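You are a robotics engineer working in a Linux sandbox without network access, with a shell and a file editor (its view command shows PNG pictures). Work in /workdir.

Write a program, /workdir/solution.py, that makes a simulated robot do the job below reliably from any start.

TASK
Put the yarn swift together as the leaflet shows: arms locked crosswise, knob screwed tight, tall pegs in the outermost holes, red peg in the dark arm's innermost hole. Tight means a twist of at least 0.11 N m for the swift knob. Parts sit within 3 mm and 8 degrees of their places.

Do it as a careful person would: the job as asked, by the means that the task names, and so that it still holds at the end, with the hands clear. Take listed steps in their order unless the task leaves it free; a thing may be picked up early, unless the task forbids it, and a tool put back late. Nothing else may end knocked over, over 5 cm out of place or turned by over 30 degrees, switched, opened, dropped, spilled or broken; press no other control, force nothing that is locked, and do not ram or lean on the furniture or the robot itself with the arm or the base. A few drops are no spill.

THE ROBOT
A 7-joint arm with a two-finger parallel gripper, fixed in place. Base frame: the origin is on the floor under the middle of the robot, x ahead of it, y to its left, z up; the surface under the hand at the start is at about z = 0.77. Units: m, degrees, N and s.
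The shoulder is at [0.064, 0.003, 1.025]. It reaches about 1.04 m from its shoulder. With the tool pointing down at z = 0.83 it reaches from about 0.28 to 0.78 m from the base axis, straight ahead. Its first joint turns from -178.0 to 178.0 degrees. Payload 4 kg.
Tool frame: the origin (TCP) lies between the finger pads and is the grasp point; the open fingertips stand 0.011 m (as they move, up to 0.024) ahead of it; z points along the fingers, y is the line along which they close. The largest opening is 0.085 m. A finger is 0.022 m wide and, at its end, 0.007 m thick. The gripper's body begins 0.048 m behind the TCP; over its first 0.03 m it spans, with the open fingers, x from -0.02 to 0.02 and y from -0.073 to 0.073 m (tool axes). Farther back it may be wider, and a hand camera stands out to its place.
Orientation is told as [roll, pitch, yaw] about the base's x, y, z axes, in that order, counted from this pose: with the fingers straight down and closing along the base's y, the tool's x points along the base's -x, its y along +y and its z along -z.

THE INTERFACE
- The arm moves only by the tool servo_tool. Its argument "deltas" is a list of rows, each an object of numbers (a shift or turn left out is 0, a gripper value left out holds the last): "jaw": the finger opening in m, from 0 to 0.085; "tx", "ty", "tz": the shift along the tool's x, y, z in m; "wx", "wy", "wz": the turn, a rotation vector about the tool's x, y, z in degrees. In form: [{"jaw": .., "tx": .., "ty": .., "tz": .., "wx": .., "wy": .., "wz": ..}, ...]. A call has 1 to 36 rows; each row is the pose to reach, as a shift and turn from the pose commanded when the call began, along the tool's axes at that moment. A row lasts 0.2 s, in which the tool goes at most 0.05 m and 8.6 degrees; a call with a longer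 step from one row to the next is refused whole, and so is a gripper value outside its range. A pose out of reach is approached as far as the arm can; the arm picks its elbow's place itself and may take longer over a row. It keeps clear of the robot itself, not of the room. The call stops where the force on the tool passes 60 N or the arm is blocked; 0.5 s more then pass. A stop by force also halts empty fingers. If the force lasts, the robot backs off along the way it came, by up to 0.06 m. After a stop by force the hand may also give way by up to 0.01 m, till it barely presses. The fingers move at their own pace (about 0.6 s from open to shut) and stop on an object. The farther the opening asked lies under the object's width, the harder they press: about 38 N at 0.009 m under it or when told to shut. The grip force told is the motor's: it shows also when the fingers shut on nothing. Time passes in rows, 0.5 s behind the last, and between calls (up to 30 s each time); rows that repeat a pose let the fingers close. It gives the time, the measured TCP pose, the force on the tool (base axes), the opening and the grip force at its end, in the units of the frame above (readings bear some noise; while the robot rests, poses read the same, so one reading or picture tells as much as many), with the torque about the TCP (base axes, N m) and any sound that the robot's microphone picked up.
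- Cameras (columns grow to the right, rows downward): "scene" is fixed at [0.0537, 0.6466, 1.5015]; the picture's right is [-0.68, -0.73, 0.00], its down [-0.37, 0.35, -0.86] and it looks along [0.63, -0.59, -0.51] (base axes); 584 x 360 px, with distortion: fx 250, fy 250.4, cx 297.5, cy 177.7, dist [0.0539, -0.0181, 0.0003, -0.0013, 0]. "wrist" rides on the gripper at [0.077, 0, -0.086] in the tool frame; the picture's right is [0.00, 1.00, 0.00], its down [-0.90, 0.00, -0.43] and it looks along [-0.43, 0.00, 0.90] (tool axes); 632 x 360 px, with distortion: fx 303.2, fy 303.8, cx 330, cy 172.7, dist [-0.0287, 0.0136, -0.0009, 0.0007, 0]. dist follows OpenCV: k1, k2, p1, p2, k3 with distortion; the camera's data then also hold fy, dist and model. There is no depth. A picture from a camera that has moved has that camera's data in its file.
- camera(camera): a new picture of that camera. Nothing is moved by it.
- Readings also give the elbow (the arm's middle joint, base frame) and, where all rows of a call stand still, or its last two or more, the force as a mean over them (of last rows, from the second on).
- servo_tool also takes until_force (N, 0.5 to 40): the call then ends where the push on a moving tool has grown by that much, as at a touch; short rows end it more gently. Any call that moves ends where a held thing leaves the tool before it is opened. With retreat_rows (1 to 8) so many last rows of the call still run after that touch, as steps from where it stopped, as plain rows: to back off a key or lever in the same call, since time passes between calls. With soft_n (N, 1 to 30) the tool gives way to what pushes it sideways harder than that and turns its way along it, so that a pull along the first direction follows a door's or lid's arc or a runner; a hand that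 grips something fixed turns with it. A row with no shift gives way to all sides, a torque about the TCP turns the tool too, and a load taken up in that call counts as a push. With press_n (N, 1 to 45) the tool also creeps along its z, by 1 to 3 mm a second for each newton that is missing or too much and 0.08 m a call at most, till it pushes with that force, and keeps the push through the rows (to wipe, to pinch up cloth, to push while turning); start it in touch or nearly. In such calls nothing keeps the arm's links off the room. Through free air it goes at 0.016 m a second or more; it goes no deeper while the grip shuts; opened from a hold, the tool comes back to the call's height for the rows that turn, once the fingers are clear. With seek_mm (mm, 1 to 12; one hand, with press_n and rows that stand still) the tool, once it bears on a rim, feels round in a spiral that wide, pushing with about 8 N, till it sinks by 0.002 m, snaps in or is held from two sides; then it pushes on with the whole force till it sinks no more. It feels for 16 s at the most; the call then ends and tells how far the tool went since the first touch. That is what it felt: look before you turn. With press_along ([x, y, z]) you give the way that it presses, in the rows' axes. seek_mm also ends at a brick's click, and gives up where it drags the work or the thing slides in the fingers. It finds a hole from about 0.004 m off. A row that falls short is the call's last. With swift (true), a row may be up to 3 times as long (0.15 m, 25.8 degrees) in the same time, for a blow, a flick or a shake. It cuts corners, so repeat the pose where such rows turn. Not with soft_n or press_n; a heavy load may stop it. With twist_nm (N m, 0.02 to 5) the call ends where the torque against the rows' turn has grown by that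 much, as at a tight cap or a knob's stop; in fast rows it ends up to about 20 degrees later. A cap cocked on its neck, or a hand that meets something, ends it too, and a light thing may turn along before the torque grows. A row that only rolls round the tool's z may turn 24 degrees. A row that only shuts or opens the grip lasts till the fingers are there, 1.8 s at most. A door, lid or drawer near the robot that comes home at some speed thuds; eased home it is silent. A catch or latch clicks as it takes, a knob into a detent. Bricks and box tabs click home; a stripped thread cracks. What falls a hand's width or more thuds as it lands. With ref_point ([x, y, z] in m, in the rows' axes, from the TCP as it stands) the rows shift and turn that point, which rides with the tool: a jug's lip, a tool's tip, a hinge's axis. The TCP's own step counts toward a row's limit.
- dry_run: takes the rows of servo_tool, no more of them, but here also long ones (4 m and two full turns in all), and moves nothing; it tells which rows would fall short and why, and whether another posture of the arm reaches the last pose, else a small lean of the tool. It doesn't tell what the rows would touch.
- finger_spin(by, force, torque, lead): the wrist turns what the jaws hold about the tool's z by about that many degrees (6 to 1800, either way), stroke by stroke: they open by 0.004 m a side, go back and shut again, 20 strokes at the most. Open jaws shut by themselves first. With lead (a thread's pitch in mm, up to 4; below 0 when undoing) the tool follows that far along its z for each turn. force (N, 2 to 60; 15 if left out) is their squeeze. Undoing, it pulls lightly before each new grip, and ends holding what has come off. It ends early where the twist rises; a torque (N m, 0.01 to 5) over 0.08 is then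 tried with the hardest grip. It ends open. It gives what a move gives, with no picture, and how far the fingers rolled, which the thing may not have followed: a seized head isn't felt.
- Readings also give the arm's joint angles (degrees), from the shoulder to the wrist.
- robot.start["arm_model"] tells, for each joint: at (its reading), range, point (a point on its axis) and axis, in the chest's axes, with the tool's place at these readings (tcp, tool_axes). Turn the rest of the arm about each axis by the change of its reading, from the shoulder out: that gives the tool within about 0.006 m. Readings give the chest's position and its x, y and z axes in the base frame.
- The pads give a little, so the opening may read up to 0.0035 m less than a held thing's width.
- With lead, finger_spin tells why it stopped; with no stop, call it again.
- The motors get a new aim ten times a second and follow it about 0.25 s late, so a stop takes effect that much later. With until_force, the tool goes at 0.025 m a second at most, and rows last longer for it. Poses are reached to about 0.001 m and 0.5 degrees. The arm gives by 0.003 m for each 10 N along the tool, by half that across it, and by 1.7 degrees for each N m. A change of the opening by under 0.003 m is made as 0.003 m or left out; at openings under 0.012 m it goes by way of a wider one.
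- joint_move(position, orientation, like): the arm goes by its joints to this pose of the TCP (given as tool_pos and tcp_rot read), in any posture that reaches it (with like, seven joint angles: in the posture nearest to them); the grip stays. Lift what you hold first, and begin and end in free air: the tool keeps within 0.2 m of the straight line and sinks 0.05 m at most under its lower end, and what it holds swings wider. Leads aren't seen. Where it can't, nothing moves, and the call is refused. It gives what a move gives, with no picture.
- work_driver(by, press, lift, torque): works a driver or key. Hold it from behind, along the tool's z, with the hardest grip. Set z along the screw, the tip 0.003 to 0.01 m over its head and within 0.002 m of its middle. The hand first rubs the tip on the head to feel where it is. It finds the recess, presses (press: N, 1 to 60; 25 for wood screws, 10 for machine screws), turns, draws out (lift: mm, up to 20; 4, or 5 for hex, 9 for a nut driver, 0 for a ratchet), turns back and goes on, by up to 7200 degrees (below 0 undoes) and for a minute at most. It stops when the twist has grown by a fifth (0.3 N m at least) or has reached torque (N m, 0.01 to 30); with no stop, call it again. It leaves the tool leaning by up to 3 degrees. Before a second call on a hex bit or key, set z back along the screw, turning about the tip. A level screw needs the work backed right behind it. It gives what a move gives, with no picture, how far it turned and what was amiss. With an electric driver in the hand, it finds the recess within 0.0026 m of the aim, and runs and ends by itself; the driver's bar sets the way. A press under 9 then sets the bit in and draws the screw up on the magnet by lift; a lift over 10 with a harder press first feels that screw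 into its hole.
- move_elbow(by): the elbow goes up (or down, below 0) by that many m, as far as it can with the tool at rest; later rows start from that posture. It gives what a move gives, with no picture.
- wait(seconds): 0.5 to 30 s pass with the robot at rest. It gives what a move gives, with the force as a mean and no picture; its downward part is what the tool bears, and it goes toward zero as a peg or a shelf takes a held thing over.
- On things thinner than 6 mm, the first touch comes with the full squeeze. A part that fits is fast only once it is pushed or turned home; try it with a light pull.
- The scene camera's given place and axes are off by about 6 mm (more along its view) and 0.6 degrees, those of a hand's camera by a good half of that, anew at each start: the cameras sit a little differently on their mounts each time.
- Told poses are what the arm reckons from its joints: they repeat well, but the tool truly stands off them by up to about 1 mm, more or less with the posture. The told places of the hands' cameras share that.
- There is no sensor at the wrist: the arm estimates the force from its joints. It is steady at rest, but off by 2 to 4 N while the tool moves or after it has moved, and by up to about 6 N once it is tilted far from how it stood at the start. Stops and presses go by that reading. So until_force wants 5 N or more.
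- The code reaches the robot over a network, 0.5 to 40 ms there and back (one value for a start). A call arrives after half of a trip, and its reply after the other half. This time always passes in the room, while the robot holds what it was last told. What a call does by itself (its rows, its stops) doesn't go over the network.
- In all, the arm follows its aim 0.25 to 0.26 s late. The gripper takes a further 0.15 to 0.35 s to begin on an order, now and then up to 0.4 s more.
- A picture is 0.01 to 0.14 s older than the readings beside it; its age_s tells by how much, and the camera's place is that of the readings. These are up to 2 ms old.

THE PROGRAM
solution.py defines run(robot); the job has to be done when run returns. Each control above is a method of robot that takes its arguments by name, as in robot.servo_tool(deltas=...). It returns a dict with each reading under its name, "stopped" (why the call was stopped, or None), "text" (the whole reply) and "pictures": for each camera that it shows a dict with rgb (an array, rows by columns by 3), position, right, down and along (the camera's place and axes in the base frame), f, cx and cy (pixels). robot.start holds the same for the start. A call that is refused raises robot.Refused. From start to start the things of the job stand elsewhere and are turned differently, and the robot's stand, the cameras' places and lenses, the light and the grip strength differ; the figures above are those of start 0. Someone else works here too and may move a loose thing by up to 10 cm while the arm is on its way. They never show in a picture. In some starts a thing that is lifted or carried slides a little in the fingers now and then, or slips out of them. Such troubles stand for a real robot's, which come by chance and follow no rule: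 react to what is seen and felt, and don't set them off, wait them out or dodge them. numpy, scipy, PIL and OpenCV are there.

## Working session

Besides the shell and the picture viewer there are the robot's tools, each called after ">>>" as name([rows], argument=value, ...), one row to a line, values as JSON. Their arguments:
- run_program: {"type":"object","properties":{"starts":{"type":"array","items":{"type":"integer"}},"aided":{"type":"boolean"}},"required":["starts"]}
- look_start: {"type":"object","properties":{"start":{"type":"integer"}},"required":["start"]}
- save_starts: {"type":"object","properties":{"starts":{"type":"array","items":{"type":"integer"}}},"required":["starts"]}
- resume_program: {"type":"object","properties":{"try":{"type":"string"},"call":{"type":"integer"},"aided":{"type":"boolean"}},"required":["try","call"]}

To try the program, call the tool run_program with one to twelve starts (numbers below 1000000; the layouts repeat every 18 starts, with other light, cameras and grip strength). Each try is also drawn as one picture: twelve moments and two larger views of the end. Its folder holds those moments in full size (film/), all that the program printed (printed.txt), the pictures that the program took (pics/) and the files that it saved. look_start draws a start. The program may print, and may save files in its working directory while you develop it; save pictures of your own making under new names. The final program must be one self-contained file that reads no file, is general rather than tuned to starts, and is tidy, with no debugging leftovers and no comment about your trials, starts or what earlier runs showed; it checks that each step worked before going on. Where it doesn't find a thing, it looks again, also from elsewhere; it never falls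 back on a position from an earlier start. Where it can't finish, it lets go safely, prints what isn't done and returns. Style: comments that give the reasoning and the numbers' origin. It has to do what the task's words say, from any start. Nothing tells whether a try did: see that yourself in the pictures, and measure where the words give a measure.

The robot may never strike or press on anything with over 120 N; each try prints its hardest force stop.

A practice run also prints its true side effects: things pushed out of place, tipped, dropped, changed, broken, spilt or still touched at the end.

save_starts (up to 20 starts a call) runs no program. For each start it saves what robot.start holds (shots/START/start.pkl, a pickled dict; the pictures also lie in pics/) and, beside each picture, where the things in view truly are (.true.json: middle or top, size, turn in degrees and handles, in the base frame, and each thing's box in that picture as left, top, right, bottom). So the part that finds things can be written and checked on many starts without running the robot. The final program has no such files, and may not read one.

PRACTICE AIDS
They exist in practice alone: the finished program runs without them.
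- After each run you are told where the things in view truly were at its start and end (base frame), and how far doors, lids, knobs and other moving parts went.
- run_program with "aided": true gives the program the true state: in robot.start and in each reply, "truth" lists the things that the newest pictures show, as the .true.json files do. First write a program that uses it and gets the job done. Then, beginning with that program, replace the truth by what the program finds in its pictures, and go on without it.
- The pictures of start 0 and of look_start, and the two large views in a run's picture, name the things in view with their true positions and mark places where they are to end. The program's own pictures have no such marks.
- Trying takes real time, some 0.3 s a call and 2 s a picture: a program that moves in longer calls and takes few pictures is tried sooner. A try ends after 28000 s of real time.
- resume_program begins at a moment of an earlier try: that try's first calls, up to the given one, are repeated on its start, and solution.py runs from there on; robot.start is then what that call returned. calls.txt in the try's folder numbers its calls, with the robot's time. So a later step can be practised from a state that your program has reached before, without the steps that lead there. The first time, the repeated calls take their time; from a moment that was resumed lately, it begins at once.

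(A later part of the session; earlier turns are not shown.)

```bash
cd /workdir; cat src/c_vision.py
```

```text
# ---------------------------------------------------------------- pictures

# Limits for support(): an outline on a real part scores 0.5 to 0.9, one on wood grain or clutter under 0.3.
SEEN, SURE = 0.35, 0.45


def sample(image, spots, how=cv2.INTER_LINEAR):
    """The image's values at a two-dimensional array of (column, row) spots."""
    return cv2.remap(image, np.ascontiguousarray(spots, np.float32), None, how,
                     borderMode=cv2.BORDER_REPLICATE)


def grey(rgb):
    return cv2.transform(rgb, np.full((1, 3), 1 / 3))


def faint_slope(rgb):
    """The change per pixel that noise and wood grain reach: about 2 % of the brightness."""
    return 0.6 + 0.015 * cv2.blur(grey(rgb), (5, 5))


def grain(rgb):
    """A vector at twice the gradient's angle: 1 long on a clear edge, nothing on average over clutter."""
    gx, gy = (cv2.Sobel(rgb, -1, k, 1 - k, scale=1 / 8) for k in (1, 0))
    xx, yy, xy = grey(gx * gx), grey(gy * gy), grey(gx * gy)
    total = xx + yy + faint_slope(rgb) ** 2
    return cv2.merge([(xx - yy) / total, 2 * xy / total])


def told_eye(picture):
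    """The camera's pose as the picture tells it, with its rounded axes made square again."""
    left, _, right = np.linalg.svd(np.array([picture[k] for k in ("right", "down", "along")]).T)
    eye = frame(picture["position"])
    eye[:3, :3] = left @ right
    return eye


def fingertip(jaw):
    """How far the fingertips stand ahead of the TCP: they swing forward on an arc, between the two given values."""
    return np.interp(jaw, [0.016, 0.032, 0.050, 0.068, 0.085], [0.0245, 0.0237, 0.0212, 0.017, 0.011])


def finger_back(jaw, z):
    """The outer side of a finger and its links at the tool's z, from the 7 mm tip to the gripper's given span."""
    behind = fingertip(jaw) - z
    back = jaw / 2 + np.interp(behind, [0, 0.035, 0.048], [0.007, 0.015, 0.031])
    return np.maximum(back, np.interp(z, [-0.06, -0.02], [0.073, 0]))


def unhidden(points, eye, bodies):
    """Which points have none of the (shape, pose) bodies between them and the eye."""
    free = np.ones(len(points), bool)
    for shape, pose in solids(bodies):
        start = carry(inverse(pose), points)
        ray = carry(inverse(pose), eye) - start
        # Only the stretch of each ray between the body's underside and its top can be blocked.
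        rise = np.where(np.abs(ray[:, 2]) < 1e-6, 1e-6, ray[:, 2])
        ends = np.clip((np.array([[0], [shape.height]]) - start[:, 2]) / rise, 0, 1)
        near, far = ends.min(axis=0), ends.max(axis=0)
        share = near[:, None] + (far - near)[:, None] * np.linspace(0.02, 1, 40) ** 1.5
        free &= ~shape.contains(start[:, None] + share[..., None] * ray[:, None]).any(axis=1)
    return free


def runs_across(shape, directions):
    return np.abs(directions[:, shape.AXIS]) < 0.98


# A shape's visible lines: points in its own axes, their pixels, the lines' normals in the
# picture, and which of them run across the shape's length.
Outline = collections.namedtuple("Outline", "points spots normals across")


class View:
    """One undistorted picture of the hand camera with the tool's pose at that moment."""

    def __init__(self, picture, tool, mount, jaw):
        self.tool, self.mount, self.jaw = tool, mount, jaw
        self.load = []                    # (shape, pose in the tool) of what the fingers hold
        self.focal = np.array([picture["f"], picture.get("fy", picture["f"])])
        self.middle = np.array([picture["cx"], picture["cy"]])
        self.lens = np.array([[self.focal[0], 0, self.middle[0]], [0, self.focal[1], self.middle[1]], [0, 0, 1]])
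        self.extent = np.array(picture["rgb"].shape[1::-1])
        spots, _ = cv2.initUndistortRectifyMap(self.lens, np.array(picture.get("dist", [0] * 5), float), None,
                                               self.lens, tuple(self.extent), cv2.CV_32FC2)
        self.rgb = sample(cv2.GaussianBlur(picture["rgb"].astype(np.float32), (0, 0), 0.7), spots, cv2.INTER_CUBIC)
        self.bright = np.percentile(grey(self.rgb), 75)
        self.faint = faint_slope(self.rgb)
        self.grain = grain(self.rgb)

    @property
    def eye(self):
        return self.tool @ self.mount

    def from_hand(self):
        """The same picture in the tool's axes, for measuring what the fingers hold."""
        view = copy.copy(self)
        view.tool, view.load = np.eye(4), []
        return view

    def pixels(self, seen):
        """Pixels of points that are given in the camera's axes."""
        return seen[..., :2] / np.maximum(seen[..., 2:], 0.01) * self.focal + self.middle

    def project(self, points):
        return self.pixels(carry(inverse(self.eye), points))

    def shows(self, points):
        """Which points lie in the picture and not behind the gripper."""
        spots = self.project(points)
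        shown = np.all((spots > 3) & (spots < self.extent - 4), axis=-1)
        eye, points = self.mount[:3, 3], carry(inverse(self.tool), points)
        for x in (0.012, 0.0, -0.012):     # the fingers' two faces and their middle
            share = (eye[0] - x) / np.maximum(eye[0] - points[..., 0], 1e-6)
            _, y, z = np.moveaxis(eye + share[..., None] * (points - eye), -1, 0)
            inner = np.minimum(self.jaw / 2 - 0.001, np.interp(z, [-0.045, -0.015], [0.012, 0.042]))
            outer = finger_back(self.jaw, z) + 0.003
            finger = (z < fingertip(self.jaw) + 0.002) & (inner < np.abs(y)) & (np.abs(y) < outer)
            shown &= ~((share < 1) & finger)
        return shown

    def unblocked(self):
        """The pixels through which the camera sees past the gripper."""
        rays = (np.dstack(np.meshgrid(*map(np.arange, self.extent))) - self.middle) / self.focal
        return self.shows(carry(self.eye, np.dstack([rays, np.ones(rays.shape[:2])]))).astype(np.uint8)

    def laid_flat(self, corner, spacing, count):
        """The picture on a level square grid that begins at corner, and where on it anything is seen."""
        grid = inverse(self.eye)[:3] @ [[spacing, 0, corner[0]], [0, spacing, corner[1]], [0, 0, corner[2]], [0, 0, 1]]
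        laid, shown = (cv2.warpPerspective(image, self.lens @ grid, (count, count), borderMode=cv2.BORDER_REPLICATE,
                                           flags=cv2.INTER_LINEAR | cv2.WARP_INVERSE_MAP)
                       for image in (self.rgb, self.unblocked))
        ahead = np.add.outer(grid[2, 1] * np.arange(count), grid[2, 0] * np.arange(count) + grid[2, 2]) > 0
        return laid, shown * ahead

    def outline(self, shape, pose, others=()):
        eye = self.eye[:3, 3]
        points, directions = shape.lines(carry(inverse(pose), eye))
        bodies = [(shape, pose), *others] + [(held, self.tool @ grip) for held, grip in self.load]
        shown = np.flatnonzero(self.shows(carry(pose, points)))
        shown = shown[unhidden(carry(pose, points[shown]), eye, bodies)]
        points, directions = points[shown], directions[shown]
        spots = self.project(carry(pose, points))
        along = self.project(carry(pose, points + 1e-4 * directions)) - spots
        along /= np.linalg.norm(along, axis=1, keepdims=True) + 1e-12
        return Outline(points, spots, along[:, ::-1] * [1, -1], runs_across(shape, directions))

    def nearest_edges(self, spots, normals, reach):
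        """For each spot, the best edge within reach pixels along its normal, and a weight."""
        offsets = np.arange(-reach - 1, reach + 1.01, 0.5)
        line = spots[:, None] + normals[:, None] * offsets[:, None]
        aside = (normals[:, ::-1] * [1, -1])[:, None]
        colour = sum(sample(self.rgb, line + k * aside, cv2.INTER_CUBIC) for k in (-1, 0, 1)) / 3
        slope = np.sqrt(np.mean((colour[:, 2:] - colour[:, :-2]) ** 2, axis=2))
        before, here, after, offsets = slope[:, :-2], slope[:, 1:-1], slope[:, 2:], offsets[2:-2]
        strength = here / (here + 2 * sample(self.faint, spots[:, None]))
        strength *= (here >= before) & (here >= after)
        best = np.argmax(strength * np.exp(-0.5 * (offsets / reach) ** 2), axis=1)
        before, here, after, strength = (a[np.arange(len(best)), best] for a in (before, here, after, strength))
        offset = offsets[best] + 0.25 * (before - after) / np.minimum(before - 2 * here + after, -1e-6) * (strength > 0)
        return spots + normals * offset[:, None], strength ** 2


def support(views, shape, pose, others=()):
    """How well the shape's lines lie on edges: 0 over clutter or out of sight, 1 at best.

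    Lines across the shape count double, since the long ones also match where it is shifted lengthwise.
    """
    agree, across = [np.zeros(5)], [np.ones(5, bool)]
    for view in views:
        seen = view.outline(shape, pose, others)
        if len(seen.spots):
            agree.append(((sample(view.grain, seen.spots[None])[0] @ [1, 1j]) / (seen.normals @ [1, 1j]) ** 2).real)
            across.append(seen.across)
    agree, across = np.concatenate(agree), np.concatenate(across)
    return (agree.mean() + agree[across].mean()) / 2


def fit(views, shape, pose, slack, others=(), reaches=(4, 3, 2, 1.5, 1.5), axes=None, mount_slack=None):
    """Moves the pose till the shape's lines lie on the pictures' edges.

    slack tells how far the pose may be off along and about the axes, by default its own (mm,
    degrees). With mount_slack, the camera's place on the hand is fitted too, and set in the views.
    """
    scale = np.array([MM] * 3 + [np.radians(1)] * 3)
    spread = np.r_[slack * scale, (mount_slack or [0] * 6) * scale]
    free = np.flatnonzero(spread)
    axes = pose if axes is None else axes
    start, mount, change = inverse(axes) @ pose, views[0].mount, np.zeros(12)
    for reach in reaches:
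        found = []
        for view in views:
            points, spots, normals, _ = view.outline(shape, pose, others)
            if len(points):
                found.append((view, points, normals, *view.nearest_edges(spots, normals, reach)))
        if not found:
            break

        def misses(probe):
            into_camera, moved = inverse(nudged(mount, probe[6:])), nudged(axes, probe[:6]) @ start
            return np.concatenate([
                np.sum((view.pixels(carry(into_camera @ inverse(view.tool) @ moved, points)) - edges) * normals, axis=1)
                for view, points, normals, edges, _ in found])

        miss = misses(change)
        slopes = np.array([misses(change + 1e-3 * spread * np.eye(12)[k]) - miss for k in free]).T / 1e-3
        strength = np.concatenate([f[-1] for f in found])
        state, step = change[free] / spread[free], np.zeros(len(free))
        for _ in range(6):
            # Cauchy weights drop stray edges. Neighbouring points err alike, so each counts as a
            # measurement of only about a pixel.
            weight = strength / (1 + ((miss + slopes @ step) / (reach / 4)) ** 2)
            step = -np.linalg.solve(slopes.T * weight @ slopes + np.eye(len(free)), slopes.T * weight @ miss + state)
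        change[free] += step * spread[free]
        pose = nudged(axes, change[:6]) @ start
        for view in views:
            view.mount = nudged(mount, change[6:])
    return pose


def guesses(views, shape, stances, middle, span, count):
    """The likeliest poses within span of middle: stances (poses over the origin), shifted.

    The pictures are laid flat at the heights of the lines that the shape shows from above, and
    their grain is matched with those lines at every place at once.
    """
    depth = min(np.linalg.norm(view.eye[:3, 3] - [*middle, TABLE]) for view in views)
    fine = min(depth, 0.36) / views[0].focal[0]          # what a pixel covers
    pool = 3 if shape.radius > 0.1 else 2
    reach = int(max(shape.radius, shape.height) / (fine * pool)) + 2
    half = int(span / (fine * pool)) + reach
    cells, corner = 2 * half + 1, middle - (pool * half + (pool - 1) / 2) * fine

    @functools.cache
    def flat(level):
        total, seen = 0, 0
        for view in views:
            laid, shown = view.laid_flat([*corner, level], fine, pool * cells)
            shown = shown[::pool, ::pool]
            pooled = cv2.resize(grain(laid), (cells, cells), interpolation=cv2.INTER_AREA)
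            total = total + pooled.view(np.complex64)[..., 0] * shown
            seen = seen + shown
        return total / (seen + np.float32(0.3))

    best, chosen = np.full((cells, cells), -np.inf), np.zeros((cells, cells), int)
    for k, stance in enumerate(stances):
        above = stance[:3, 3] + 10 * UP
        points, directions = shape.lines(carry(inverse(stance), above))
        shown = unhidden(carry(stance, points), above, [(shape, stance)])
        across = runs_across(shape, directions[shown])
        weights = 1 / len(across) + across / across.sum()
        points, directions = carry(stance, points[shown]), directions[shown] @ stance[:3, :3].T
        levels = np.round((points[:, 2] - points[:, 2].max()) / 0.006)
        score = 0
        for level in np.unique(levels):
            mine = levels == level
            if mine.mean() > 0.07:
                cols, rows = (reach - np.round(points[mine, :2] / (fine * pool))).astype(int).T
                lines = np.zeros((2 * reach + 1,) * 2, np.complex64)
                np.add.at(lines, (rows, cols), -np.conj(directions[mine, :2] @ [1, 1j]) ** 2 * weights[mine])
                score = score + fftconvolve(flat(round(np.median(points[mine, 2]), 3)), lines, "same").real
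        chosen[score > best] = k
        best = np.maximum(best, score)
    best, chosen = (a[reach:-reach, reach:-reach] for a in (best, chosen))
    rows, cols = np.nonzero(best == maximum_filter(best, 7))
    order = np.argsort(-best[rows, cols])[:count]
    places = middle + (np.c_[cols, rows][order] - half + reach) * fine * pool
    return [frame([*place, 0]) @ stances[k] for place, k in zip(places, chosen[rows, cols][order])]


def colour(views, shape, pose, others=()):
    """The middle colour inside the shape's outline, as a share of the picture's brighter parts.

    Glare bleaches brass and varnish, so of the pictures with a good view the most vivid one counts.
    """
    spots = [view.outline(shape, pose, others).spots for view in views]
    colours = [np.median(sample(view.rgb, (s + s.mean(axis=0))[None] / 2)[0], axis=0) / view.bright
               for view, s in zip(views, spots) if len(s) > max(map(len, spots)) / 2]
    return min(colours, key=lambda rgb: rgb.min() / (rgb.max() + 1e-6))
```

```bash
cd /workdir; cat src/d_hand.py src/e_bench.py
```

```text
# ---------------------------------------------------------------- the arm and its hand

SHOULDER = np.array([0.064, 0.003, 1.025])
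UPPER_ARM, FOREARM, HAND = 0.421, 0.314, 0.31      # shoulder to elbow to wrist to TCP, by the arm's model


class Setback(Exception):
    """A step did not work out. It may be tried again after a fresh look."""


def outward(place):
    """The yaw that has the camera on the side away from the robot and the last joint in mid-range."""
    return bearing(place) + 180


def angles(pose):
    """A tool pose's place, yaw, pitch and roll. The yaw is counted so that the last joint never winds up."""
    roll, pitch, yaw = Rotation.from_matrix(pose[:3, :3] * [-1, 1, -1]).as_euler("xyz", degrees=True)
    middle = outward(pose[:3, 3])
    return np.r_[pose[:3, 3], middle + wrap(yaw - middle), pitch, roll]


def route(corners, step):
    """Tool poses from the first corner through the others, no more than step and 7.5 degrees apart.

    That is within a row's limit. They run in arcs round the robot: a chord would bring the upper
    arm upright, where the joints flip.
    """
    polar = [np.r_[np.hypot(*q[:2]), bearing(q), q[2:]] for q in map(angles, corners)]
    poses = []
    for here, goal in zip(polar, polar[1:]):
        run = goal - here
        if abs(wrap(run[3])) < 20:
            run[3] = wrap(run[3])
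        length = np.linalg.norm(run[:3] * [1, np.radians(max(here[0], goal[0])), 1])
        count = int(max(length / step, np.linalg.norm(run[3:]) / 7.5)) + 1
        poses += [tool_frame([*q[0] * unit(q[1]), q[2]], *q[3:]) for q in np.linspace(here, here + run, count + 1)[1:]]
    return poses


def forearm(wrist):
    """The forearm's axes, z along it, with the elbow up and the wrist at this place from the shoulder."""
    span = np.linalg.norm(wrist)
    dip = np.arccos(wrist[2] / span) + np.arccos((span ** 2 + FOREARM ** 2 - UPPER_ARM ** 2) / (2 * span * FOREARM))
    return frame(yaw=bearing(wrist), pitch=np.degrees(dip))[:3, :3]


def wrist_place(pose):
    return pose[:3, 3] - HAND * pose[:3, 2] - SHOULDER


def wrist_joints(pose):
    """How far the last three joints stand from their middles at a pose within reach."""
    turn = Rotation.from_matrix(forearm(wrist_place(pose)).T @ pose[:3, :3])
    return np.abs(wrap(turn.as_euler("ZYZ", degrees=True) + [0, 0, 180]))


def within_reach(pose, stretch=0.72):
    """The pose, tilted outward and shifted level as far as the arm needs to reach it.

    The wrist stays within stretch of the shoulder and 0.22 m off the first joint's axis, and bends
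    by 110 of its 117 degrees at most.
    """
    for _ in range(2):
        wrist = wrist_place(pose)
        way, up = unit(bearing(wrist)), wrist[2]
        out = np.clip(way @ wrist[:2], 0.22, np.sqrt(stretch ** 2 - up ** 2))
        bend = np.arccos(pose[:3, 2] @ forearm(np.r_[out * way, up])[:, 2])
        pose = frame([*out * way - wrist[:2], 0]) @ pose
        pose[:3, :3] = cv2.Rodrigues(max(bend - np.radians(110), 0) * np.array([way[1], -way[0], 0]))[0] @ pose[:3, :3]
    return pose


def hand_points(jaw):
    """Points on the outside of the fingers, the wrist and the camera, in the tool's axes, by the given measures."""
    fingers = [(x, side * y, z)
               for z in np.arange(fingertip(jaw), -0.09, -0.01) for side in (-1, 1)
               for x in np.array([-1, 1]) * np.interp(z, [-0.048, -0.02], [0.02, 0.011])
               for y in np.linspace(jaw / 2, finger_back(jaw, z), 3)]
    wrist = [ring(0, 0.045, z)[0] for z in np.arange(-0.07, -0.31, -0.03)]
    camera = list(itertools.product((0.05, 0.065, 0.08, 0.095), (-0.02, 0, 0.02), (-0.07, -0.1)))
    return np.vstack([fingers, *wrist, camera])


class Hand:
    """Moves the tool to poses in the base frame, and knows what it holds."""

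    def __init__(self, robot):
        self.robot = robot
        self.held = self.grip = None      # the part in the fingers, and its pose in the tool
        self.read(robot.start)
        self.mount = inverse(self.pose) @ told_eye(robot.start["pictures"]["wrist"])

    def read(self, reply):
        """Takes in a reply's readings, and returns why the call was stopped."""
        roll, pitch, yaw = reply["tcp_rot"]
        self.aim = self.pose = tool_frame(reply["tool_pos"], yaw, pitch, roll)
        self.jaw, self.joints = reply["gripper_width"], reply["joint angles"]
        if self.held and self.jaw < self.held.width - 5 * MM:        # more than the pads' 3.5 mm of give
            lost, self.held = self.held, None
            lost.pose = self.pose @ self.grip
            raise Setback(f"the {lost.name} slipped out of the fingers")
        return reply.get("stopped")

    def go(self, *goals, step=0.035, jaw=None, rest=1, **stops):
        """Moves through the goals, and tells whether it got there without being stopped."""
        poses = route([self.aim, *goals], step) if goals else [self.aim]
        poses += poses[-1:] * rest
        for first in range(0, len(poses), 20):      # 20 rows turn by less than a half turn
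            batch, rows = poses[first:first + 20], []
            for pose in batch:
                move = inverse(self.aim) @ pose
                numbers = np.r_[move[:3, 3], Rotation.from_matrix(move[:3, :3]).as_rotvec(degrees=True)]
                rows.append(dict(zip(("tx", "ty", "tz", "wx", "wy", "wz"), numbers.tolist())))
            if jaw is not None:
                rows[0]["jaw"] = float(jaw)
            reply = self.robot.servo_tool(deltas=rows, **stops)
            if self.read(reply) or "out of reach" in reply["text"]:
                return False
            # Rows count from the commanded pose, which isn't told. It is reckoned along, and drawn a
            # third of the way to the measured pose, so that neither drift nor joint friction takes over.
            error = inverse(batch[-1]) @ self.pose
            self.aim = nudged(batch[-1], np.r_[error[:3, 3], Rotation.from_matrix(error[:3, :3]).as_rotvec()] / 3)
        return True

    def move(self, *goals, **options):
        """A move that should meet nothing."""
        if not self.go(*goals, **options):
            raise Setback("the arm was stopped on its way")

    def unwind(self):
        """Brings the arm into the posture with the elbow up and the wrist's joints in mid-range."""
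        place = [0.45, np.clip(self.pose[1, 3], -0.15, 0.15), 1.12]
        self.go(frame(place - self.pose[:3, 3]) @ self.pose, jaw=0.085)
        self.read(self.robot.joint_move(position=[0.45, 0, 1.12], orientation=[0, 0, 180],
                                        like=[0, 15, 0, 85, 0, 80, 0]))

    def relax(self):
        """Turns the first and the last joint back from their ends, and lifts an elbow that has sunk sideways."""
        if abs(self.joints[0] - bearing(self.pose[:2, 3])) > 75:
            self.unwind()
        if abs(self.joints[6]) > 163:
            place, (yaw, pitch, roll) = np.split(angles(self.aim), 2)
            self.move(*(within_reach(tool_frame(place, yaw - turn, pitch, roll), 0.705)
                        for turn in np.linspace(0, self.joints[6], 27)))
        if abs(self.joints[2]) > 25:
            self.read(self.robot.move_elbow(by=0.3))

    def look(self, at_load=True):
        """Takes a picture, and measures in it how the held part sits in the fingers."""
        view = View(self.robot.camera(camera="wrist")["pictures"]["wrist"], self.pose, self.mount, self.jaw)
        if self.held and at_load:
            self.measure_grip(view.from_hand())
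            view.load = [(self.held.shape, self.grip)]
        return view

    def measure_grip(self, view):
        """Finds the held part between the pads, where it can slide down and turn about their normal.

        Only an arm, whose weight hangs beside the pads, turns by itself. The other parts are taken
        to turn only once they have snagged, because the rim of a hole can pass for a peg's tip.
        """
        shape, pads, down, found = self.held.shape, frame([0, 0, 0.012]), -self.pose[2, :3], []
        turns = (0, -4, 4, -9, 9) if self.held.is_arm or self.held.snags else [0]
        slack = [1, 0.5, 1, 0.3, 1, 0.5]
        for out, turn in itertools.product(np.arange(-7.5, 13, 2.5), turns):        # mm, degrees
            start = nudged(pads, [*down * out * MM, 0, np.radians(turn), 0]) @ inverse(pads) @ self.grip
            # A fit reaches only about as far as the next one, so that edges behind the part don't draw it away.
            grip = fit([view], shape, start, slack, reaches=(3, 2, 1.5), axes=pads)
            # A change is believed only if it fits clearly better.
            found.append((support([view], shape, grip) - 0.04 * bool(out) - 0.08 * bool(turn), grip))
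        score, grip = max(found, key=lambda f: f[0])
        if score > SEEN:
            self.grip = fit([view], shape, grip, slack, reaches=(2, 1.5), axes=pads)

# ---------------------------------------------------------------- the things on the table

BOARD, REST = 0.026, 0.020                # heights of the peg board and of the arms' rest
HUB, SPINDLE_TIP = 0.050, 0.1055          # heights of the foot's shoulder and tip, as in its section
ARMS_TOP = HUB + DISC.height + Bar.height
PIN = 0.017                               # how deep a peg goes into its hole
NEARBY = 0.14                             # how far a close search reaches: things may be moved by 0.1 m


@dataclasses.dataclass(eq=False)
class Part:
    """A piece of the swift. Heights are those of its underside over the table, in m."""

    name: str
    shape: object
    looks_right: object                   # a test of its red, green and blue
    laid_out: float                       # its height where it waits
    width: float = 0.0                    # what the gripper reads when it holds it
    pinch: float = 0.0                    # where the fingertips end, over its underside
    pitch: float = 0.0                    # the tool's pitch for holding it
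    seated: float = 0.0                   # its height in the finished swift
    entry: float = SPINDLE_TIP            # its height as it meets the spindle or its hole
    let_go: float = 0.0                   # how far over its seat it is released
    rests: tuple = (0,)                   # the tilts at which it can come to rest
    upset: bool = False                   # whether it may have fallen, and so may lie anywhere and anyhow
    doubts: tuple = ()                    # poses at which a closer look did not show it
    snags: tuple = ()                     # tool poses at which something went wrong while it was held
    pose: object = None                   # where it was last seen, while it is loose
    seat: object = None                   # its pose in the swift's axes, once it is in place

    @property
    def is_arm(self):
        return isinstance(self.shape, Bar)

    @property
    def is_peg(self):
        return self.shape in (TALL_PEG, RED_PEG)


def parts_in_order():
    """The parts in the leaflet's order. The colour limits lie midway between the parts that could be mixed up.

    Pegs are released 3.5 mm high, because one that is pressed onto the springy arm sets the others
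    rattling; the knob stands 7 mm high on the top of its thread. A tall peg is held with the
    camera tipped low, from where its pin shows.
    """
    arm = dict(laid_out=REST, width=0.032, pinch=0.001, seated=HUB + DISC.height)
    pin = dict(laid_out=BOARD - PIN, width=0.016, seated=ARMS_TOP - PIN, entry=ARMS_TOP, let_go=0.0035, rests=(0, 90))
    return [
        Part("brass disc", DISC, lambda r, g, b: b < 0.68 * g, BOARD, 0.051, 0.002, seated=HUB),
        Part("light arm", LIGHT_ARM, lambda r, g, b: r + g + b > 2.1, **arm),
        Part("dark arm", DARK_ARM, lambda r, g, b: r + g + b < 2.1, **arm),
        Part("white collar", COLLAR, lambda r, g, b: b > 0.68 * g, BOARD, 0.051, 0.002, seated=ARMS_TOP),
        Part("knob", KNOB, lambda r, g, b: g > 1.3 * r, BOARD, 0.036, 0.0065, seated=0.0915, let_go=0.007,
             rests=(0, 54, 90, 180)),
        *[Part("tall peg", TALL_PEG, lambda r, g, b: 0.5 * r < g < 1.3 * r and r + g + b > 1.5,
               pinch=0.07, pitch=-18, **pin) for _ in range(4)],
        Part("red peg", RED_PEG, lambda r, g, b: g < 0.5 * r, pinch=0.031, **pin)]


def centre(shape, pose):
    return carry(pose, shape.height / 2 * UP)


def resting(shape, level, yaw, lean):
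    """A pose with the shape's middle over the origin, in which it rests at that tilt on a surface of that height."""
    middle = centre(shape, frame(yaw=yaw, pitch=lean))
    return frame([*-middle[:2], TABLE + level + (shape.depth(lean) if lean else 0)], yaw, lean)


def vantage(spot, height):
    """A tool pose from which the camera looks down at the spot.

    The camera looks straight down at a pitch of 25 degrees, 0.04 m beyond and 0.11 m over the TCP.
    The hand stays within 0.6 m of the robot, short of what stands at the back of the table.
    """
    out, way = np.linalg.norm(spot), unit(bearing(spot))
    stand = np.clip(out - 0.04, 0.33, 0.6)
    pitch = 22 + np.degrees(np.arctan2(out - 0.04 - stand, height + 0.11 - TABLE))
    return within_reach(tool_frame([*stand * way, height], outward(spot), np.clip(pitch, 0, 38)))


class Bench:
    """Knows where the things are, keeps that up to date, and steers the hand clear of them."""

    def __init__(self, hand):
        self.hand = hand
        self.parts = parts_in_order()
        # The foot with all that sits on it. Its x runs along the light arm.
        self.swift = Part("foot", FOOT, lambda r, g, b: True, 0.0)
        self.cross = 45.0                 # the bearing at which the light arm is laid
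        self.backdrop = np.zeros((0, 3))
        self.board = None                 # the middle of the peg board's top, x pointing away from the row of pegs

    def loose(self):
        return [part for part in self.parts if part.seat is None and part is not self.hand.held]

    def set_seat(self, part, seat):
        part.seat, part.pose = seat, None
        self.swift.shape = Stack([(FOOT, np.eye(4))] + [(p.shape, p.seat) for p in self.parts if p.seat is not None])

    def bodies(self, but=()):
        """(shape, pose) of each thing whose place is known."""
        known = [(p.shape, p.pose) for p in self.loose() if p.pose is not None and p not in but]
        if self.swift.pose is not None and self.swift not in but:
            known += [(FOOT, self.swift.pose)]
            known += [(p.shape, self.swift.pose @ p.seat) for p in self.parts if p.seat is not None and p not in but]
        return known

    def mark_backdrop(self):
        """The leaflet stands behind the foot and leans back: a slope that starts at the cross's rim is kept clear."""
        side, up = (a.ravel() for a in np.meshgrid(np.arange(-0.3, 0.3, 0.01), np.arange(0, 0.28, 0.008)))
        self.backdrop = self.swift.pose[:3, 3] + np.c_[0.21 + 0.7 * up, side, up]

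    def mark_board(self):
        """The peg board's middle lies 88 mm from the row of tall pegs, on the red peg's side."""
        *row, red = (part.pose[:2, 3] for part in self.parts if part.is_peg)
        middle = np.mean(row, axis=0)
        across = np.linalg.svd(row - middle)[2][1]
        across *= np.sign(across @ (red - middle))
        self.board = frame([*middle + 0.088 * across, TABLE + BOARD], bearing(across))

    # -- moving among the things

    def buried(self, points):
        """How many of the points lie in the table or in the peg board, which measures 0.22 by 0.2 m."""
        over_board = np.all(np.abs(carry(inverse(self.board), points)[:, :2]) < [0.112, 0.102], axis=1)
        return np.sum(points[:, 2] < TABLE + BOARD * over_board)

    def crowding(self, points, but=(), scale=0.007):
        """A function that tells how near points that ride with the tool come to things, summed over tool poses."""
        things = [carry(pose, filling(shape)) for shape, pose in self.bodies(but)]
        tree = cKDTree(np.vstack([self.backdrop, *things]))

        def measure(poses):
            gaps, _ = tree.query(np.vstack([carry(pose, points) for pose in poses]), distance_upper_bound=7 * scale)
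            return np.sum(np.exp(-gaps / scale))
        return measure

    def travel(self, goal, jaw=None):
        """Goes up, across and down to the goal: as low as is clear, drawing back first where that helps."""
        hand = self.hand
        points = hand_points(max(hand.jaw, jaw or 0))
        if hand.held:
            points = np.vstack([points, carry(hand.grip, filling(hand.held.shape)[::3])])
        crowding, least, best = self.crowding(points), np.inf, None
        start, lowest = hand.aim, max(hand.aim[2, 3], goal[2, 3])
        for back, climb in itertools.product((0, 0.06, 0.12), np.arange(0, max(1.13 - lowest, 0.01), 0.02)):
            detour = 10 * climb + 3 * back
            if detour < least:
                up, over = (raised(pose, lowest + climb - pose[2, 3]) for pose in (start, goal))
                drawn = frame([min(goal[0, 3] - start[0, 3], 0) - back, 0, 0]) @ up if back else up
                way = [within_reach(pose, 0.705) for pose in route([start, up, drawn, over, goal], 0.03)]
                if (cost := detour + crowding(way)) < least:
                    least, best = cost, way
        hand.move(*best, jaw=jaw)

    def look_from(self, pose):
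        self.travel(pose, jaw=None if self.hand.held else 0.085)
        return self.hand.look()

    # -- finding the things

    def settle(self, part, views, pose, shift=3, leeway=0):
        """Fits the part near the pose, and returns how well it matches there, and the pose.

        Only with leeway (mm and degrees) may it rise and tilt, as where it leans on something.
        """
        others = self.bodies(but=[part])
        lean = leeway + 0.5 * part.is_peg         # pegs have some play in their holes
        pose = fit(views, part.shape, pose, [shift, shift, leeway, lean, lean, 2], others,
                   reaches=(6, 6, 4, 3, 2, 1.5) if leeway else (6, 4, 2, 1.5), axes=frame(centre(part.shape, pose)))
        # A freer fit has to be clearly better. A peg that lies on wood of its own colour shows
        # fainter lines, which costs it about a quarter of its score.
        allowance = 0.14 * (part.is_peg and toppled(pose)) - 0.04 * bool(leeway)
        return support(views, part.shape, pose, others) + allowance, pose

    def follow(self, part, views, shift=3):
        """Brings the part's pose up to date; it must still be about where it was."""
        # A long part's end swings out of a fit's reach, so it is tried at several bearings.
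        turns = (0, 3, -3, 6, -6, 10, -10) if part.shape.radius > 0.2 else [0]
        score, pose = max((self.settle(part, views, part.pose @ frame(yaw=turn), shift) for turn in turns),
                          key=lambda f: f[0])
        if score < (SURE if toppled(pose) else SEEN):         # any batten looks a little like a lying peg
            part.doubts += (part.pose,)
            raise Setback(f"the {part.name} is no longer where it was")
        part.pose = pose

    def stances(self, part):
        """The poses over the origin in which the part may be met, in groups that differ only in bearing."""
        # An arm looks alike after a half turn and the cross after a quarter, so one such period is searched.
        period = 90 if all(p.seat is not None for p in self.parts if p.is_arm) else 180
        yaws = self.cross + np.arange(-period / 2, period / 2, 1.5) if part.shape.radius > 0.2 else [0]
        ways = {(part.laid_out, 0)} if part.is_peg else {(part.laid_out, 0), (0, 0)}
        if part.upset:
            ways |= set(itertools.product((0, BOARD, HUB, ARMS_TOP), part.rests))
        for level, lean in ways:
            # A lying part looks much alike either way round, so each way gets its own group.
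            for group in np.arange(0, 360, 4).reshape(2, -1) if lean % 180 else [yaws]:
                yield [resting(part.shape, level, yaw, lean) for yaw in group]

    def candidates(self, part, views, middle, span):
        """(score, pose) for each place near middle where the part may be, the best first."""
        count, leeways = (5, (0, 10)) if part.upset else (12, [0])
        found = []
        for stances in self.stances(part):
            for guess, leeway in itertools.product(guesses(views, part.shape, stances, middle, span, count), leeways):
                score, pose = self.settle(part, views, guess, leeway=leeway)
                # A pose that has misled before, with its axis within 17 degrees and 15 mm, gives way to others.
                score -= 0.05 * sum(np.all(np.abs(pose - doubt)[:3, 2:] < [0.3, 0.015]) for doubt in part.doubts)
                if score > SEEN and self.is_plausible(part, views, pose):
                    found.append((score, pose))
        return sorted(found, key=lambda f: -f[0])

    def is_plausible(self, part, views, pose):
        """Whether a match has the part's colour, is in good view, and shares its place with no known thing."""
        others, points = self.bodies(but=[part]), carry(pose, filling(FOOT if part is self.swift else part.shape))
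        if any(shape.contains(carry(inverse(place), points)).mean() > 0.02 for shape, place in others):
            return False
        if part.upset:
            # Among so many ways to lie, some scrap of an outline always fits.
            if max((view.shows(points) & unhidden(points, view.eye[:3, 3], others)).mean() for view in views) < 0.6:
                return False
        elif any(apart(pose, place) < 0.025 for _, place in others):
            return False
        return part.looks_right(*colour(views, part.shape, pose, others))

    def find(self, things):
        """Finds the things anew: from high above first, then each likely place from close by.

        The pose of a thing that is nowhere to be seen stays unknown.
        """
        last = {part: part.pose for part in things}
        for part in things:
            part.pose = None
        # Three pictures cover the table within reach; the later rounds look from other places.
        for out, bearings in ((0.62, (-30, 0, 32)), (0.42, (55, 18, -18, -55)), (0.72, (-45, -15, 15, 45))):
            self.hand.relax()
            wide = [self.look_from(vantage(out * unit(b), 1.12)) for b in bearings]
            close = []
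            # What is hard to make out comes last, when the places of the rest are ruled out.
            for part in sorted((p for p in things if p.pose is None), key=lambda p: (p.upset, p.shape is TALL_PEG)):
                for lead in self.leads(part, last[part], wide):
                    spot = centre(part.shape, lead)[:2]
                    found = self.candidates(part, self.close_views(spot, close), spot, NEARBY)
                    if found and found[0][0] > SURE:
                        part.pose = found[0][1]
                        break
                part.upset |= part.pose is None and last[part] is not None and part is not self.swift
            if all(part.pose is not None for part in things):
                break

    def leads(self, part, last, wide):
        """Poses near which a missing part is worth a close look.

        From afar a tall peg is faint and glare bleaches an arm, but both are likely to be near their kind.
        """
        if last is not None and part.upset:
            yield last
        if part.shape is TALL_PEG or part.is_arm:
            kind = [p for p in self.loose() if (p.is_peg, p.is_arm) == (part.is_peg, part.is_arm)]
            yield from [p.pose for p in kind if p.pose is not None]
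        within_arm = np.array([0.55, 0.0]), 0.6        # a square over all of the table that the arm reaches
        yield from [pose for _, pose in self.candidates(part, wide, *within_arm)[:3]]

    def close_views(self, spot, taken):
        """Three close pictures from around the spot, which also tell heights. taken keeps such sets for reuse."""
        for middle, views in taken:
            if np.linalg.norm(middle - spot) < 0.09:
                return views
        views = [self.look_from(vantage(spot + 0.055 * unit(outward(spot) + side), 1.0)) for side in (90, 210, 330)]
        taken.append((spot, views))
        return views

    def require(self, things):
        for part in things:
            if part.pose is None:
                raise Setback(f"the {part.name} is nowhere to be seen")

    def refind_swift(self):
        """Seeks the swift near where it was, without turning what the hand holds. Tells whether it is there."""
        spot, yaw = self.swift.pose[:2, 3], angles(self.hand.aim)[3]
        views = [self.look_from(within_reach(tool_frame([*spot - 0.06 * unit(yaw + side), 1.09], yaw, 0)))
                 for side in (50, -50)]
        found = self.candidates(self.swift, views, spot, NEARBY)
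        if found:
            self.swift.pose = found[0][1]
        return bool(found)

    def calibrate(self):
        """Finds the camera's true place on the hand from five pictures of the foot from different sides."""
        spot, foot = self.swift.pose[:2, 3], self.swift.pose
        views = []
        for height, turn, pitch in ((0.23, 0, 0), (0.16, 0, 18), (0.155, -110, 0), (0.155, 0, 0), (0.155, 110, 0)):
            self.hand.move(tool_frame([*spot, TABLE + height], outward(spot) + turn, pitch))
            views.append(self.hand.look())
        # The slacks are the errors given for the told camera, with some to spare.
        foot = fit(views, FOOT, foot, [5, 5, 0, 0, 0, 0], reaches=(10, 8, 6, 4, 3, 2, 1.5, 1.5),
                   mount_slack=[4, 4, 6, 0.4, 0.4, 0.4])
        if min(support([view], FOOT, foot) for view in views) < SURE:
            raise Setback("the foot is no longer where it was")
        self.hand.mount, self.swift.pose = views[0].mount, foot
```

```bash
cd /workdir; cat src/f_job.py
```

```text
# ---------------------------------------------------------------- the job

PLAY = 0.018                              # how much wider than a part the fingers open
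TIGHT = 0.2                               # N m: well over the 0.11 asked, about what the foot holds against
THREAD = 1.25                             # the spindle's pitch, mm
SLANT = 50                                # the pitch for taking a lying part; it is then upright at -40
STEEPEST = 48                             # the most that the tool may lean while its part is upright


def grasp(part, yaw, pitch):
    """The tool's pose, in the part's axes, for holding it from above.

    An arm is taken 36 mm from its middle, so that the camera sees its bore and the fingers end up
    beside the other arm. A pitched finger's corner hangs lower, which the last term makes up for.
    """
    bite = min((part.shape.height - part.pinch) / 2, 0.016)
    height = part.pinch + bite + 0.011 * abs(np.sin(np.radians(pitch)))
    tool = tool_frame([*0.036 * part.is_arm * unit(yaw), height], yaw, pitch)
    return nudged(tool, [0, 0, bite - fingertip(part.width), 0, 0, 0])


def side_grasp(part, pose, yaw, pitch, share=0.57):
    """The tool's pose, in the base frame, for holding a toppled part at that share of its height.

    The fingers' lowest corners stop 1.5 mm short of the part's lower side.
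    """
    spot = carry(pose, share * part.shape.height * UP)
    spot[2] = max(spot[2] - part.shape.radius, pose[2, 3] - part.shape.depth(tilt(pose))) + 1.5 * MM
    return nudged(tool_frame(spot, yaw, pitch), [0.011 * np.sign(pitch), 0, -fingertip(part.width), 0, 0, 0])


def can_stand(grip):
    """Whether a part that is held so can be brought upright."""
    return tilt(grip) > 180 - STEEPEST


def laying_pitch(grip):
    """The tool's pitch at which a part that is held so lies level."""
    return wrap(bearing(grip[[0, 2], 2]), 180)


def holds(part):
    """(tool pose, cost) for each way to take the part as it is. The fingers should close level."""
    if not toppled(part.pose):
        # Pitching the fingers away from the robot adds reach, so it is done only where needed.
        for yaw, more in itertools.product(range(0, 360, 180 if part.is_arm else 10), (0, 8, 16)):
            tool = part.pose @ grasp(part, yaw, part.pitch + more)
            yield tool, more / 6 + 10 * abs(tool[2, 1])
        return
    for yaw in bearing(part.pose[:3, 2]) + np.arange(0, 360, 10):
        for pitch, share in ((SLANT, 0.57), (25, 0.57), (0, 0.57), (0, 0.4), (0, 0.72)):
            tool = side_grasp(part, part.pose, yaw, pitch, share)
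            grip = inverse(tool) @ part.pose
            # The pads have to lie along its axis. Under a pitch of -45 the camera would meet the board.
            if abs(grip[1, 2]) < 0.05 and (can_stand(grip) or -45 < laying_pitch(grip) < 30):
                yield tool, 3 * (not can_stand(grip)) + 3 * abs(share - 0.57) + pitch / 100


def clear_of(part):
    """How far the hand rises till its fingertips are well over the part."""
    return max(part.shape.height - part.pinch + 0.02, 0.055)


class Job:
    def __init__(self, robot):
        self.robot = robot
        self.hand = Hand(robot)
        self.bench = Bench(self.hand)
        self.swift = self.bench.swift
        self.disc, self.light_arm, self.dark_arm, self.collar, self.knob, *self.pegs = self.bench.parts
        self.calibrated = self.tight = False

    def work(self):
        """Does whatever is still to do, from the way things stand."""
        hand, bench = self.hand, self.bench
        if not self.calibrated:
            self.get_ready()
        # A part still in the fingers is kept only if it can be put in place at once.
        if hand.held and not (can_stand(hand.grip) and bench.refind_swift()):
            self.set_down(hand.held.pose)
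        if not hand.held:
            bench.find([self.swift, *bench.loose()])
            bench.require([self.swift])
        if bench.board is None:
            bench.require(bench.parts)
            bench.mark_board()
        for part in bench.parts:
            while part.seat is None:
                if not hand.held:
                    self.take(self.handiest(part))
                self.put(hand.held)
            if part is self.knob and not self.tight:
                self.tighten()
        self.inspect()

    def get_ready(self):
        """Brings the arm into its working posture, and calibrates the camera on the foot."""
        self.hand.unwind()
        self.bench.find([self.swift])
        self.bench.require([self.swift])
        if not len(self.bench.backdrop):
            self.bench.mark_backdrop()
        self.bench.calibrate()
        self.calibrated = True

    def awkwardness(self, part):
        """A function that rates a tool pose at the part: by things near the hand, reach, and the wrist's joints."""
        points = hand_points(part.width + PLAY)
        crowding = self.bench.crowding(points, but=[part])

        def rate(pose):
            poses = [pose, raised(pose, clear_of(part))]
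            short = max(np.abs(within_reach(p) - p).max() for p in poses)
            swing, bend, turn = wrist_joints(within_reach(pose))
            turn = max(turn, abs(angles(pose)[3] - outward(pose[:3, 3])))
            # The last joint ends at 175 degrees, and a wrist that is nearly straight or swung far round flips over.
            strain = turn / 500 + max(turn - 158, 0) + (max(25 - bend, 0) + max(swing - 100, 0)) / 4
            return crowding(poses) + 5 * self.bench.buried(carry(pose, points)) + short / MM + strain
        return rate

    # -- picking up

    def handiest(self, part):
        """Of like parts, one that stands comes first. The one nearest to the swift is at the free end of the row."""
        alike = [p for p in self.bench.loose() if p.shape is part.shape and p.pose is not None]
        if not alike:
            self.bench.require([part])
        return min(alike, key=lambda p: (toppled(p.pose), apart(p.pose, self.swift.pose)))

    def take(self, part):
        """Gets the part into a hold in which it can be brought upright."""
        self.pick(part)
        if not can_stand(self.hand.grip):
            self.set_down(self.turned_on_board(part))
            self.pick(part)
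        if not can_stand(self.hand.grip):
            raise Setback(f"the {part.name} cannot be brought upright")

    def turned_on_board(self, part):
        """Where to lay the held part on the peg board so that it can be taken at a slant."""
        self.bench.refind_swift()         # the cross turns at a touch
        grip, places = self.hand.grip, []
        for x, y, yaw in itertools.product((0, 0.025, 0.05), (-0.03, 0, 0.03), range(0, 360, 15)):
            level = tool_frame((0, 0, 0), yaw, laying_pitch(grip)) @ grip
            places.append(frame(carry(self.bench.board, [x, y, part.shape.radius]) - centre(part.shape, level)) @ level)
        rate, crowding = self.awkwardness(part), self.bench.crowding(filling(part.shape))
        return min(places, key=lambda pose: crowding([pose]) + apart(pose, self.bench.board)
                   + rate(pose @ inverse(grip)) + rate(side_grasp(part, pose, bearing(pose[:3, 2]), SLANT)))

    def pick(self, part):
        """Picks the part up, looking at it from just above and once more before the fingers close."""
        hand, bench = self.hand, self.bench
        hand.relax()
        part.upset = True                 # once the hand has been near, it may have fallen
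        rate = self.awkwardness(part)
        hold = inverse(part.pose) @ min(holds(part), key=lambda h: rate(h[0]) + h[1])[0]
        bench.travel(raised(part.pose @ hold, clear_of(part)), jaw=part.width + PLAY)
        bench.follow(part, [hand.look()])
        hand.move(raised(part.pose @ hold, clear_of(part)), part.pose @ hold, step=0.02, until_force=10)
        bench.follow(part, [hand.look()])
        if apart(hand.pose, part.pose @ hold) > 1.5 * MM:
            hand.move(part.pose @ hold)
        hand.go(jaw=0, rest=2)
        if abs(hand.jaw - part.width) > 4 * MM:
            raise Setback(f"the fingers did not close on the {part.name}")
        hand.held, hand.grip = part, inverse(hand.pose) @ part.pose
        hand.move(raised(hand.aim, 0.04), step=0.015)

    # -- putting in place

    def seats(self, part):
        """The poses, in the swift's axes, that would do for the part."""
        if part.is_arm:
            return [frame(part.seated * UP, yaw + 90 * (part is self.dark_arm)) for yaw in (0, 180)]
        spots = [np.zeros(2)]
        if part.shape is RED_PEG:
            spots = [Bar.HOLES[3] * unit(yaw) for yaw in (90, 270)]
        elif part.shape is TALL_PEG:
            # The far holes come first, so that no peg is carried over another.
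            taken = [p.seat[:2, 3] for p in self.pegs if p.seat is not None]
            free = [spot for spot in (Bar.HOLES[-1] * unit(yaw) for yaw in range(0, 360, 90))
                    if all(np.linalg.norm(spot - other) > 0.01 for other in taken)]
            spots = [max(free, key=lambda spot: apart(self.swift.pose @ frame([*spot, 0]), part.pose))]
        return [frame([*spot, part.seated], yaw) for spot in spots for yaw in range(0, 360, 10)]

    def lay_out_cross(self):
        """Chooses the cross's bearing: near the diagonal, where it needs least depth, and clear of other parts."""
        cross = np.vstack([carry(frame(0.06 * UP, yaw), filling(LIGHT_ARM)[::9]) for yaw in (0, 90)])
        crowding = self.bench.crowding(cross, but=[self.swift, self.dark_arm], scale=0.02)
        place = self.swift.pose[:3, 3]
        self.bench.cross = min(range(20, 71, 2), key=lambda yaw: crowding([frame(place, yaw)]) + ((yaw - 45) / 20) ** 2)
        self.swift.pose = frame(place, self.bench.cross)

    def sight(self, part, seat, views):
        """Where the seat is now. The arms have play on the spindle, so a hole is found by its own arm."""
        if not part.is_peg:
            return self.swift.pose @ seat
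        arm = self.light_arm if abs(seat[0, 3]) > abs(seat[1, 3]) else self.dark_arm
        pose = fit(views, arm.shape, self.swift.pose @ arm.seat, [0.3, 0.3, 0, 0, 0, 1], self.bench.bodies(but=[arm]))
        return pose @ inverse(arm.seat) @ seat

    def put(self, part):
        """Lowers the held part into its seat, lets go and checks it. The knob stays between the open fingers."""
        hand, bench = self.hand, self.bench
        if part is self.light_arm:
            self.lay_out_cross()
        rate = self.awkwardness(part)

        def cost(seat):
            # After a miss the hand is turned by 25 degrees or more, so that the pictures differ.
            tool = self.swift.pose @ seat @ inverse(hand.grip)
            return rate(tool) + sum(np.abs(tool - snag).max() < 0.4 for snag in part.snags)

        def holding(height):
            return raised(goal, height) @ inverse(hand.grip)

        seat = min(self.seats(part), key=cost)
        goal, depth = self.swift.pose @ seat, part.entry - part.seated

        # The part and its seat are measured in one picture, till they are in line within a third
        # of the 2 mm that the chamfers make up for.
        bench.travel(holding(depth + 0.035))
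        for _ in range(4):
            view = hand.look()
            bench.follow(self.swift, [view], shift=0 if part.is_peg else 3)     # an arm's end shows only the turn
            goal = self.sight(part, seat, [view])
            if np.linalg.norm((hand.pose @ hand.grip - raised(goal, depth + 0.004))[:3, 3]) < 1.2 * MM:
                break
            hand.move(holding(depth + 0.004), step=0.015)
        free = hand.go(holding(depth + 0.003), holding(part.let_go - MM), step=0.004,
                       until_force=7 if part.is_peg else 15)
        height = (hand.pose @ hand.grip - goal)[2, 3]
        # 4.5 mm is half the lowest ledge that could stop a part. Under a peg that misses, the arm's
        # end dips by more than that, so there any push at all means a miss.
        if height > part.let_go + 4.5 * MM or (part.is_peg and not free):
            raise Setback(f"the {part.name} did not go down to its seat")
        # A long part that misses may swing aside in the fingers instead of stopping the hand.
        if (part.is_peg or part.is_arm) and not self.sits(part, raised(seat, height), [hand.look(at_load=False)]):
            raise Setback(f"the {part.name} missed its place")
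        self.release(part)
        bench.set_seat(part, seat)
        if part is not self.knob:
            hand.move(raised(hand.aim, clear_of(part)), step=0.02)
            self.check(part, [hand.look()])

    def set_down(self, pose):
        """Sets the held part down gently, out of the way of the job."""
        hand, part = self.hand, self.hand.held
        self.bench.travel(raised(pose, 0.04) @ inverse(hand.grip))
        hand.look()
        hand.go(*(raised(pose, height) @ inverse(hand.grip) for height in (0.025, 0)), step=0.004, until_force=7)
        self.release(part)
        part.pose = pose
        hand.move(raised(hand.aim, clear_of(part)), step=0.02)

    def release(self, part):
        self.hand.held = None
        self.hand.go(jaw=part.width + PLAY, rest=2)

    def sits(self, part, seat, views):
        """Whether the pictures show the part in that seat. Seen aslant, one that stands too high seems shifted."""
        goal, others = self.sight(part, seat, views), self.bench.bodies(but=[part])
        pose = fit(views, part.shape, goal, [1, 1, 0, 1, 1, 1], others, reaches=(6, 4, 2, 1.5))
        return support(views, part.shape, pose, others) > SEEN and tilt(pose) < 5 and apart(pose, goal) < 2 * MM

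    def check(self, part, views, heights=(0,)):
        """Makes sure that the part is at one of these heights over its seat, if need be from two more sides."""
        place = self.swift.pose @ part.seat
        spot = place[:2, 3]
        for side in (0, 0.05, -0.05):
            if side:
                views = [self.bench.look_from(vantage(spot + side * unit(outward(spot) + 90), 1.02))]
                self.bench.follow(self.swift, views)
            if any(self.sits(part, raised(part.seat, height), views) for height in heights):
                return
        self.bench.set_seat(part, None)
        part.pose = place
        raise Setback(f"the {part.name} is not in its place")

    # -- the knob

    def tighten(self):
        """Screws the knob down with the tool on the spindle's axis; it takes about six turns."""
        hand, knob = self.hand, self.knob
        place = self.swift.pose[:3, 3] + (knob.seated + knob.let_go) * UP
        hold = frame(place) @ grasp(knob, outward(place), 0)
        if np.linalg.norm((hand.pose - hold)[:3, 3]) > 0.01 or tilt(hand.pose) < 170:
            self.bench.travel(raised(hold, clear_of(knob)), jaw=knob.width + PLAY)
        hand.move(hold, step=0.01)
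        for sunk in np.minimum(np.arange(1, 6) * 2.3 * THREAD * MM, knob.let_go):      # a call makes about 2.3 turns
            stopped = hand.read(self.robot.finger_spin(by=1200, force=15, torque=TIGHT, lead=THREAD))
            if stopped:
                break
            # The strokes let the hand creep by millimetres, so it is put back beside the sinking knob.
            hand.move(frame(raised(hold, -sunk)[:3, 3] - hand.aim[:3, 3]) @ hand.aim)
        hand.move(raised(hand.aim, clear_of(knob)), step=0.02)
        hand.relax()
        view = hand.look()
        self.bench.follow(self.swift, [view])
        if not (stopped and "torque asked" in stopped and self.sits(knob, knob.seat, [view])):
            self.check(knob, [view], heights=(0, knob.let_go))
            raise Setback("the knob is not tight")
        self.tight = True

    # -- the end

    def inspect(self):
        """Looks at the whole swift from high above, which also leaves the hand clear of it."""
        spot = self.swift.pose[:2, 3]
        views = [self.bench.look_from(vantage(spot * share, 1.1)) for share in (1.15, 0.8)]
        self.bench.follow(self.swift, views)
        for part in self.pegs:
            self.check(part, views)

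    def back_off(self):
        """Takes the hand up from the things, with whatever it holds."""
        hand = self.hand
        if hand.held:
            hand.held.snags += (hand.pose,)
        else:
            hand.go(jaw=min(hand.jaw + PLAY, 0.085), rest=2)
        hand.go(within_reach(raised(hand.aim, max(0.99 - hand.aim[2, 3], 0))), step=0.015)

    def undone(self):
        steps = [f"put the {part.name} in place" for part in self.bench.parts if part.seat is None]
        return steps + ["screw the knob tight"] * (not self.tight)


def run(robot):
    job, mishaps = Job(robot), (Setback, robot.Refused)
    setbacks = collections.Counter()      # by the number of steps left, so that each step gets its six tries
    while max(setbacks.values(), default=0) < 6:
        try:
            if setbacks:
                job.back_off()
            job.work()
            print("The swift is put together.")
            return
        except mishaps as setback:
            print(f"Setback: {setback}.")
            setbacks[len(job.undone())] += 1
    with contextlib.suppress(*mishaps):
        job.back_off()
        if job.hand.held:
            job.set_down(job.hand.held.pose)
    with contextlib.suppress(*mishaps):
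        job.back_off()
    print(f"Not done: {'; '.join(job.undone() or ['check the finished swift'])}.")
```

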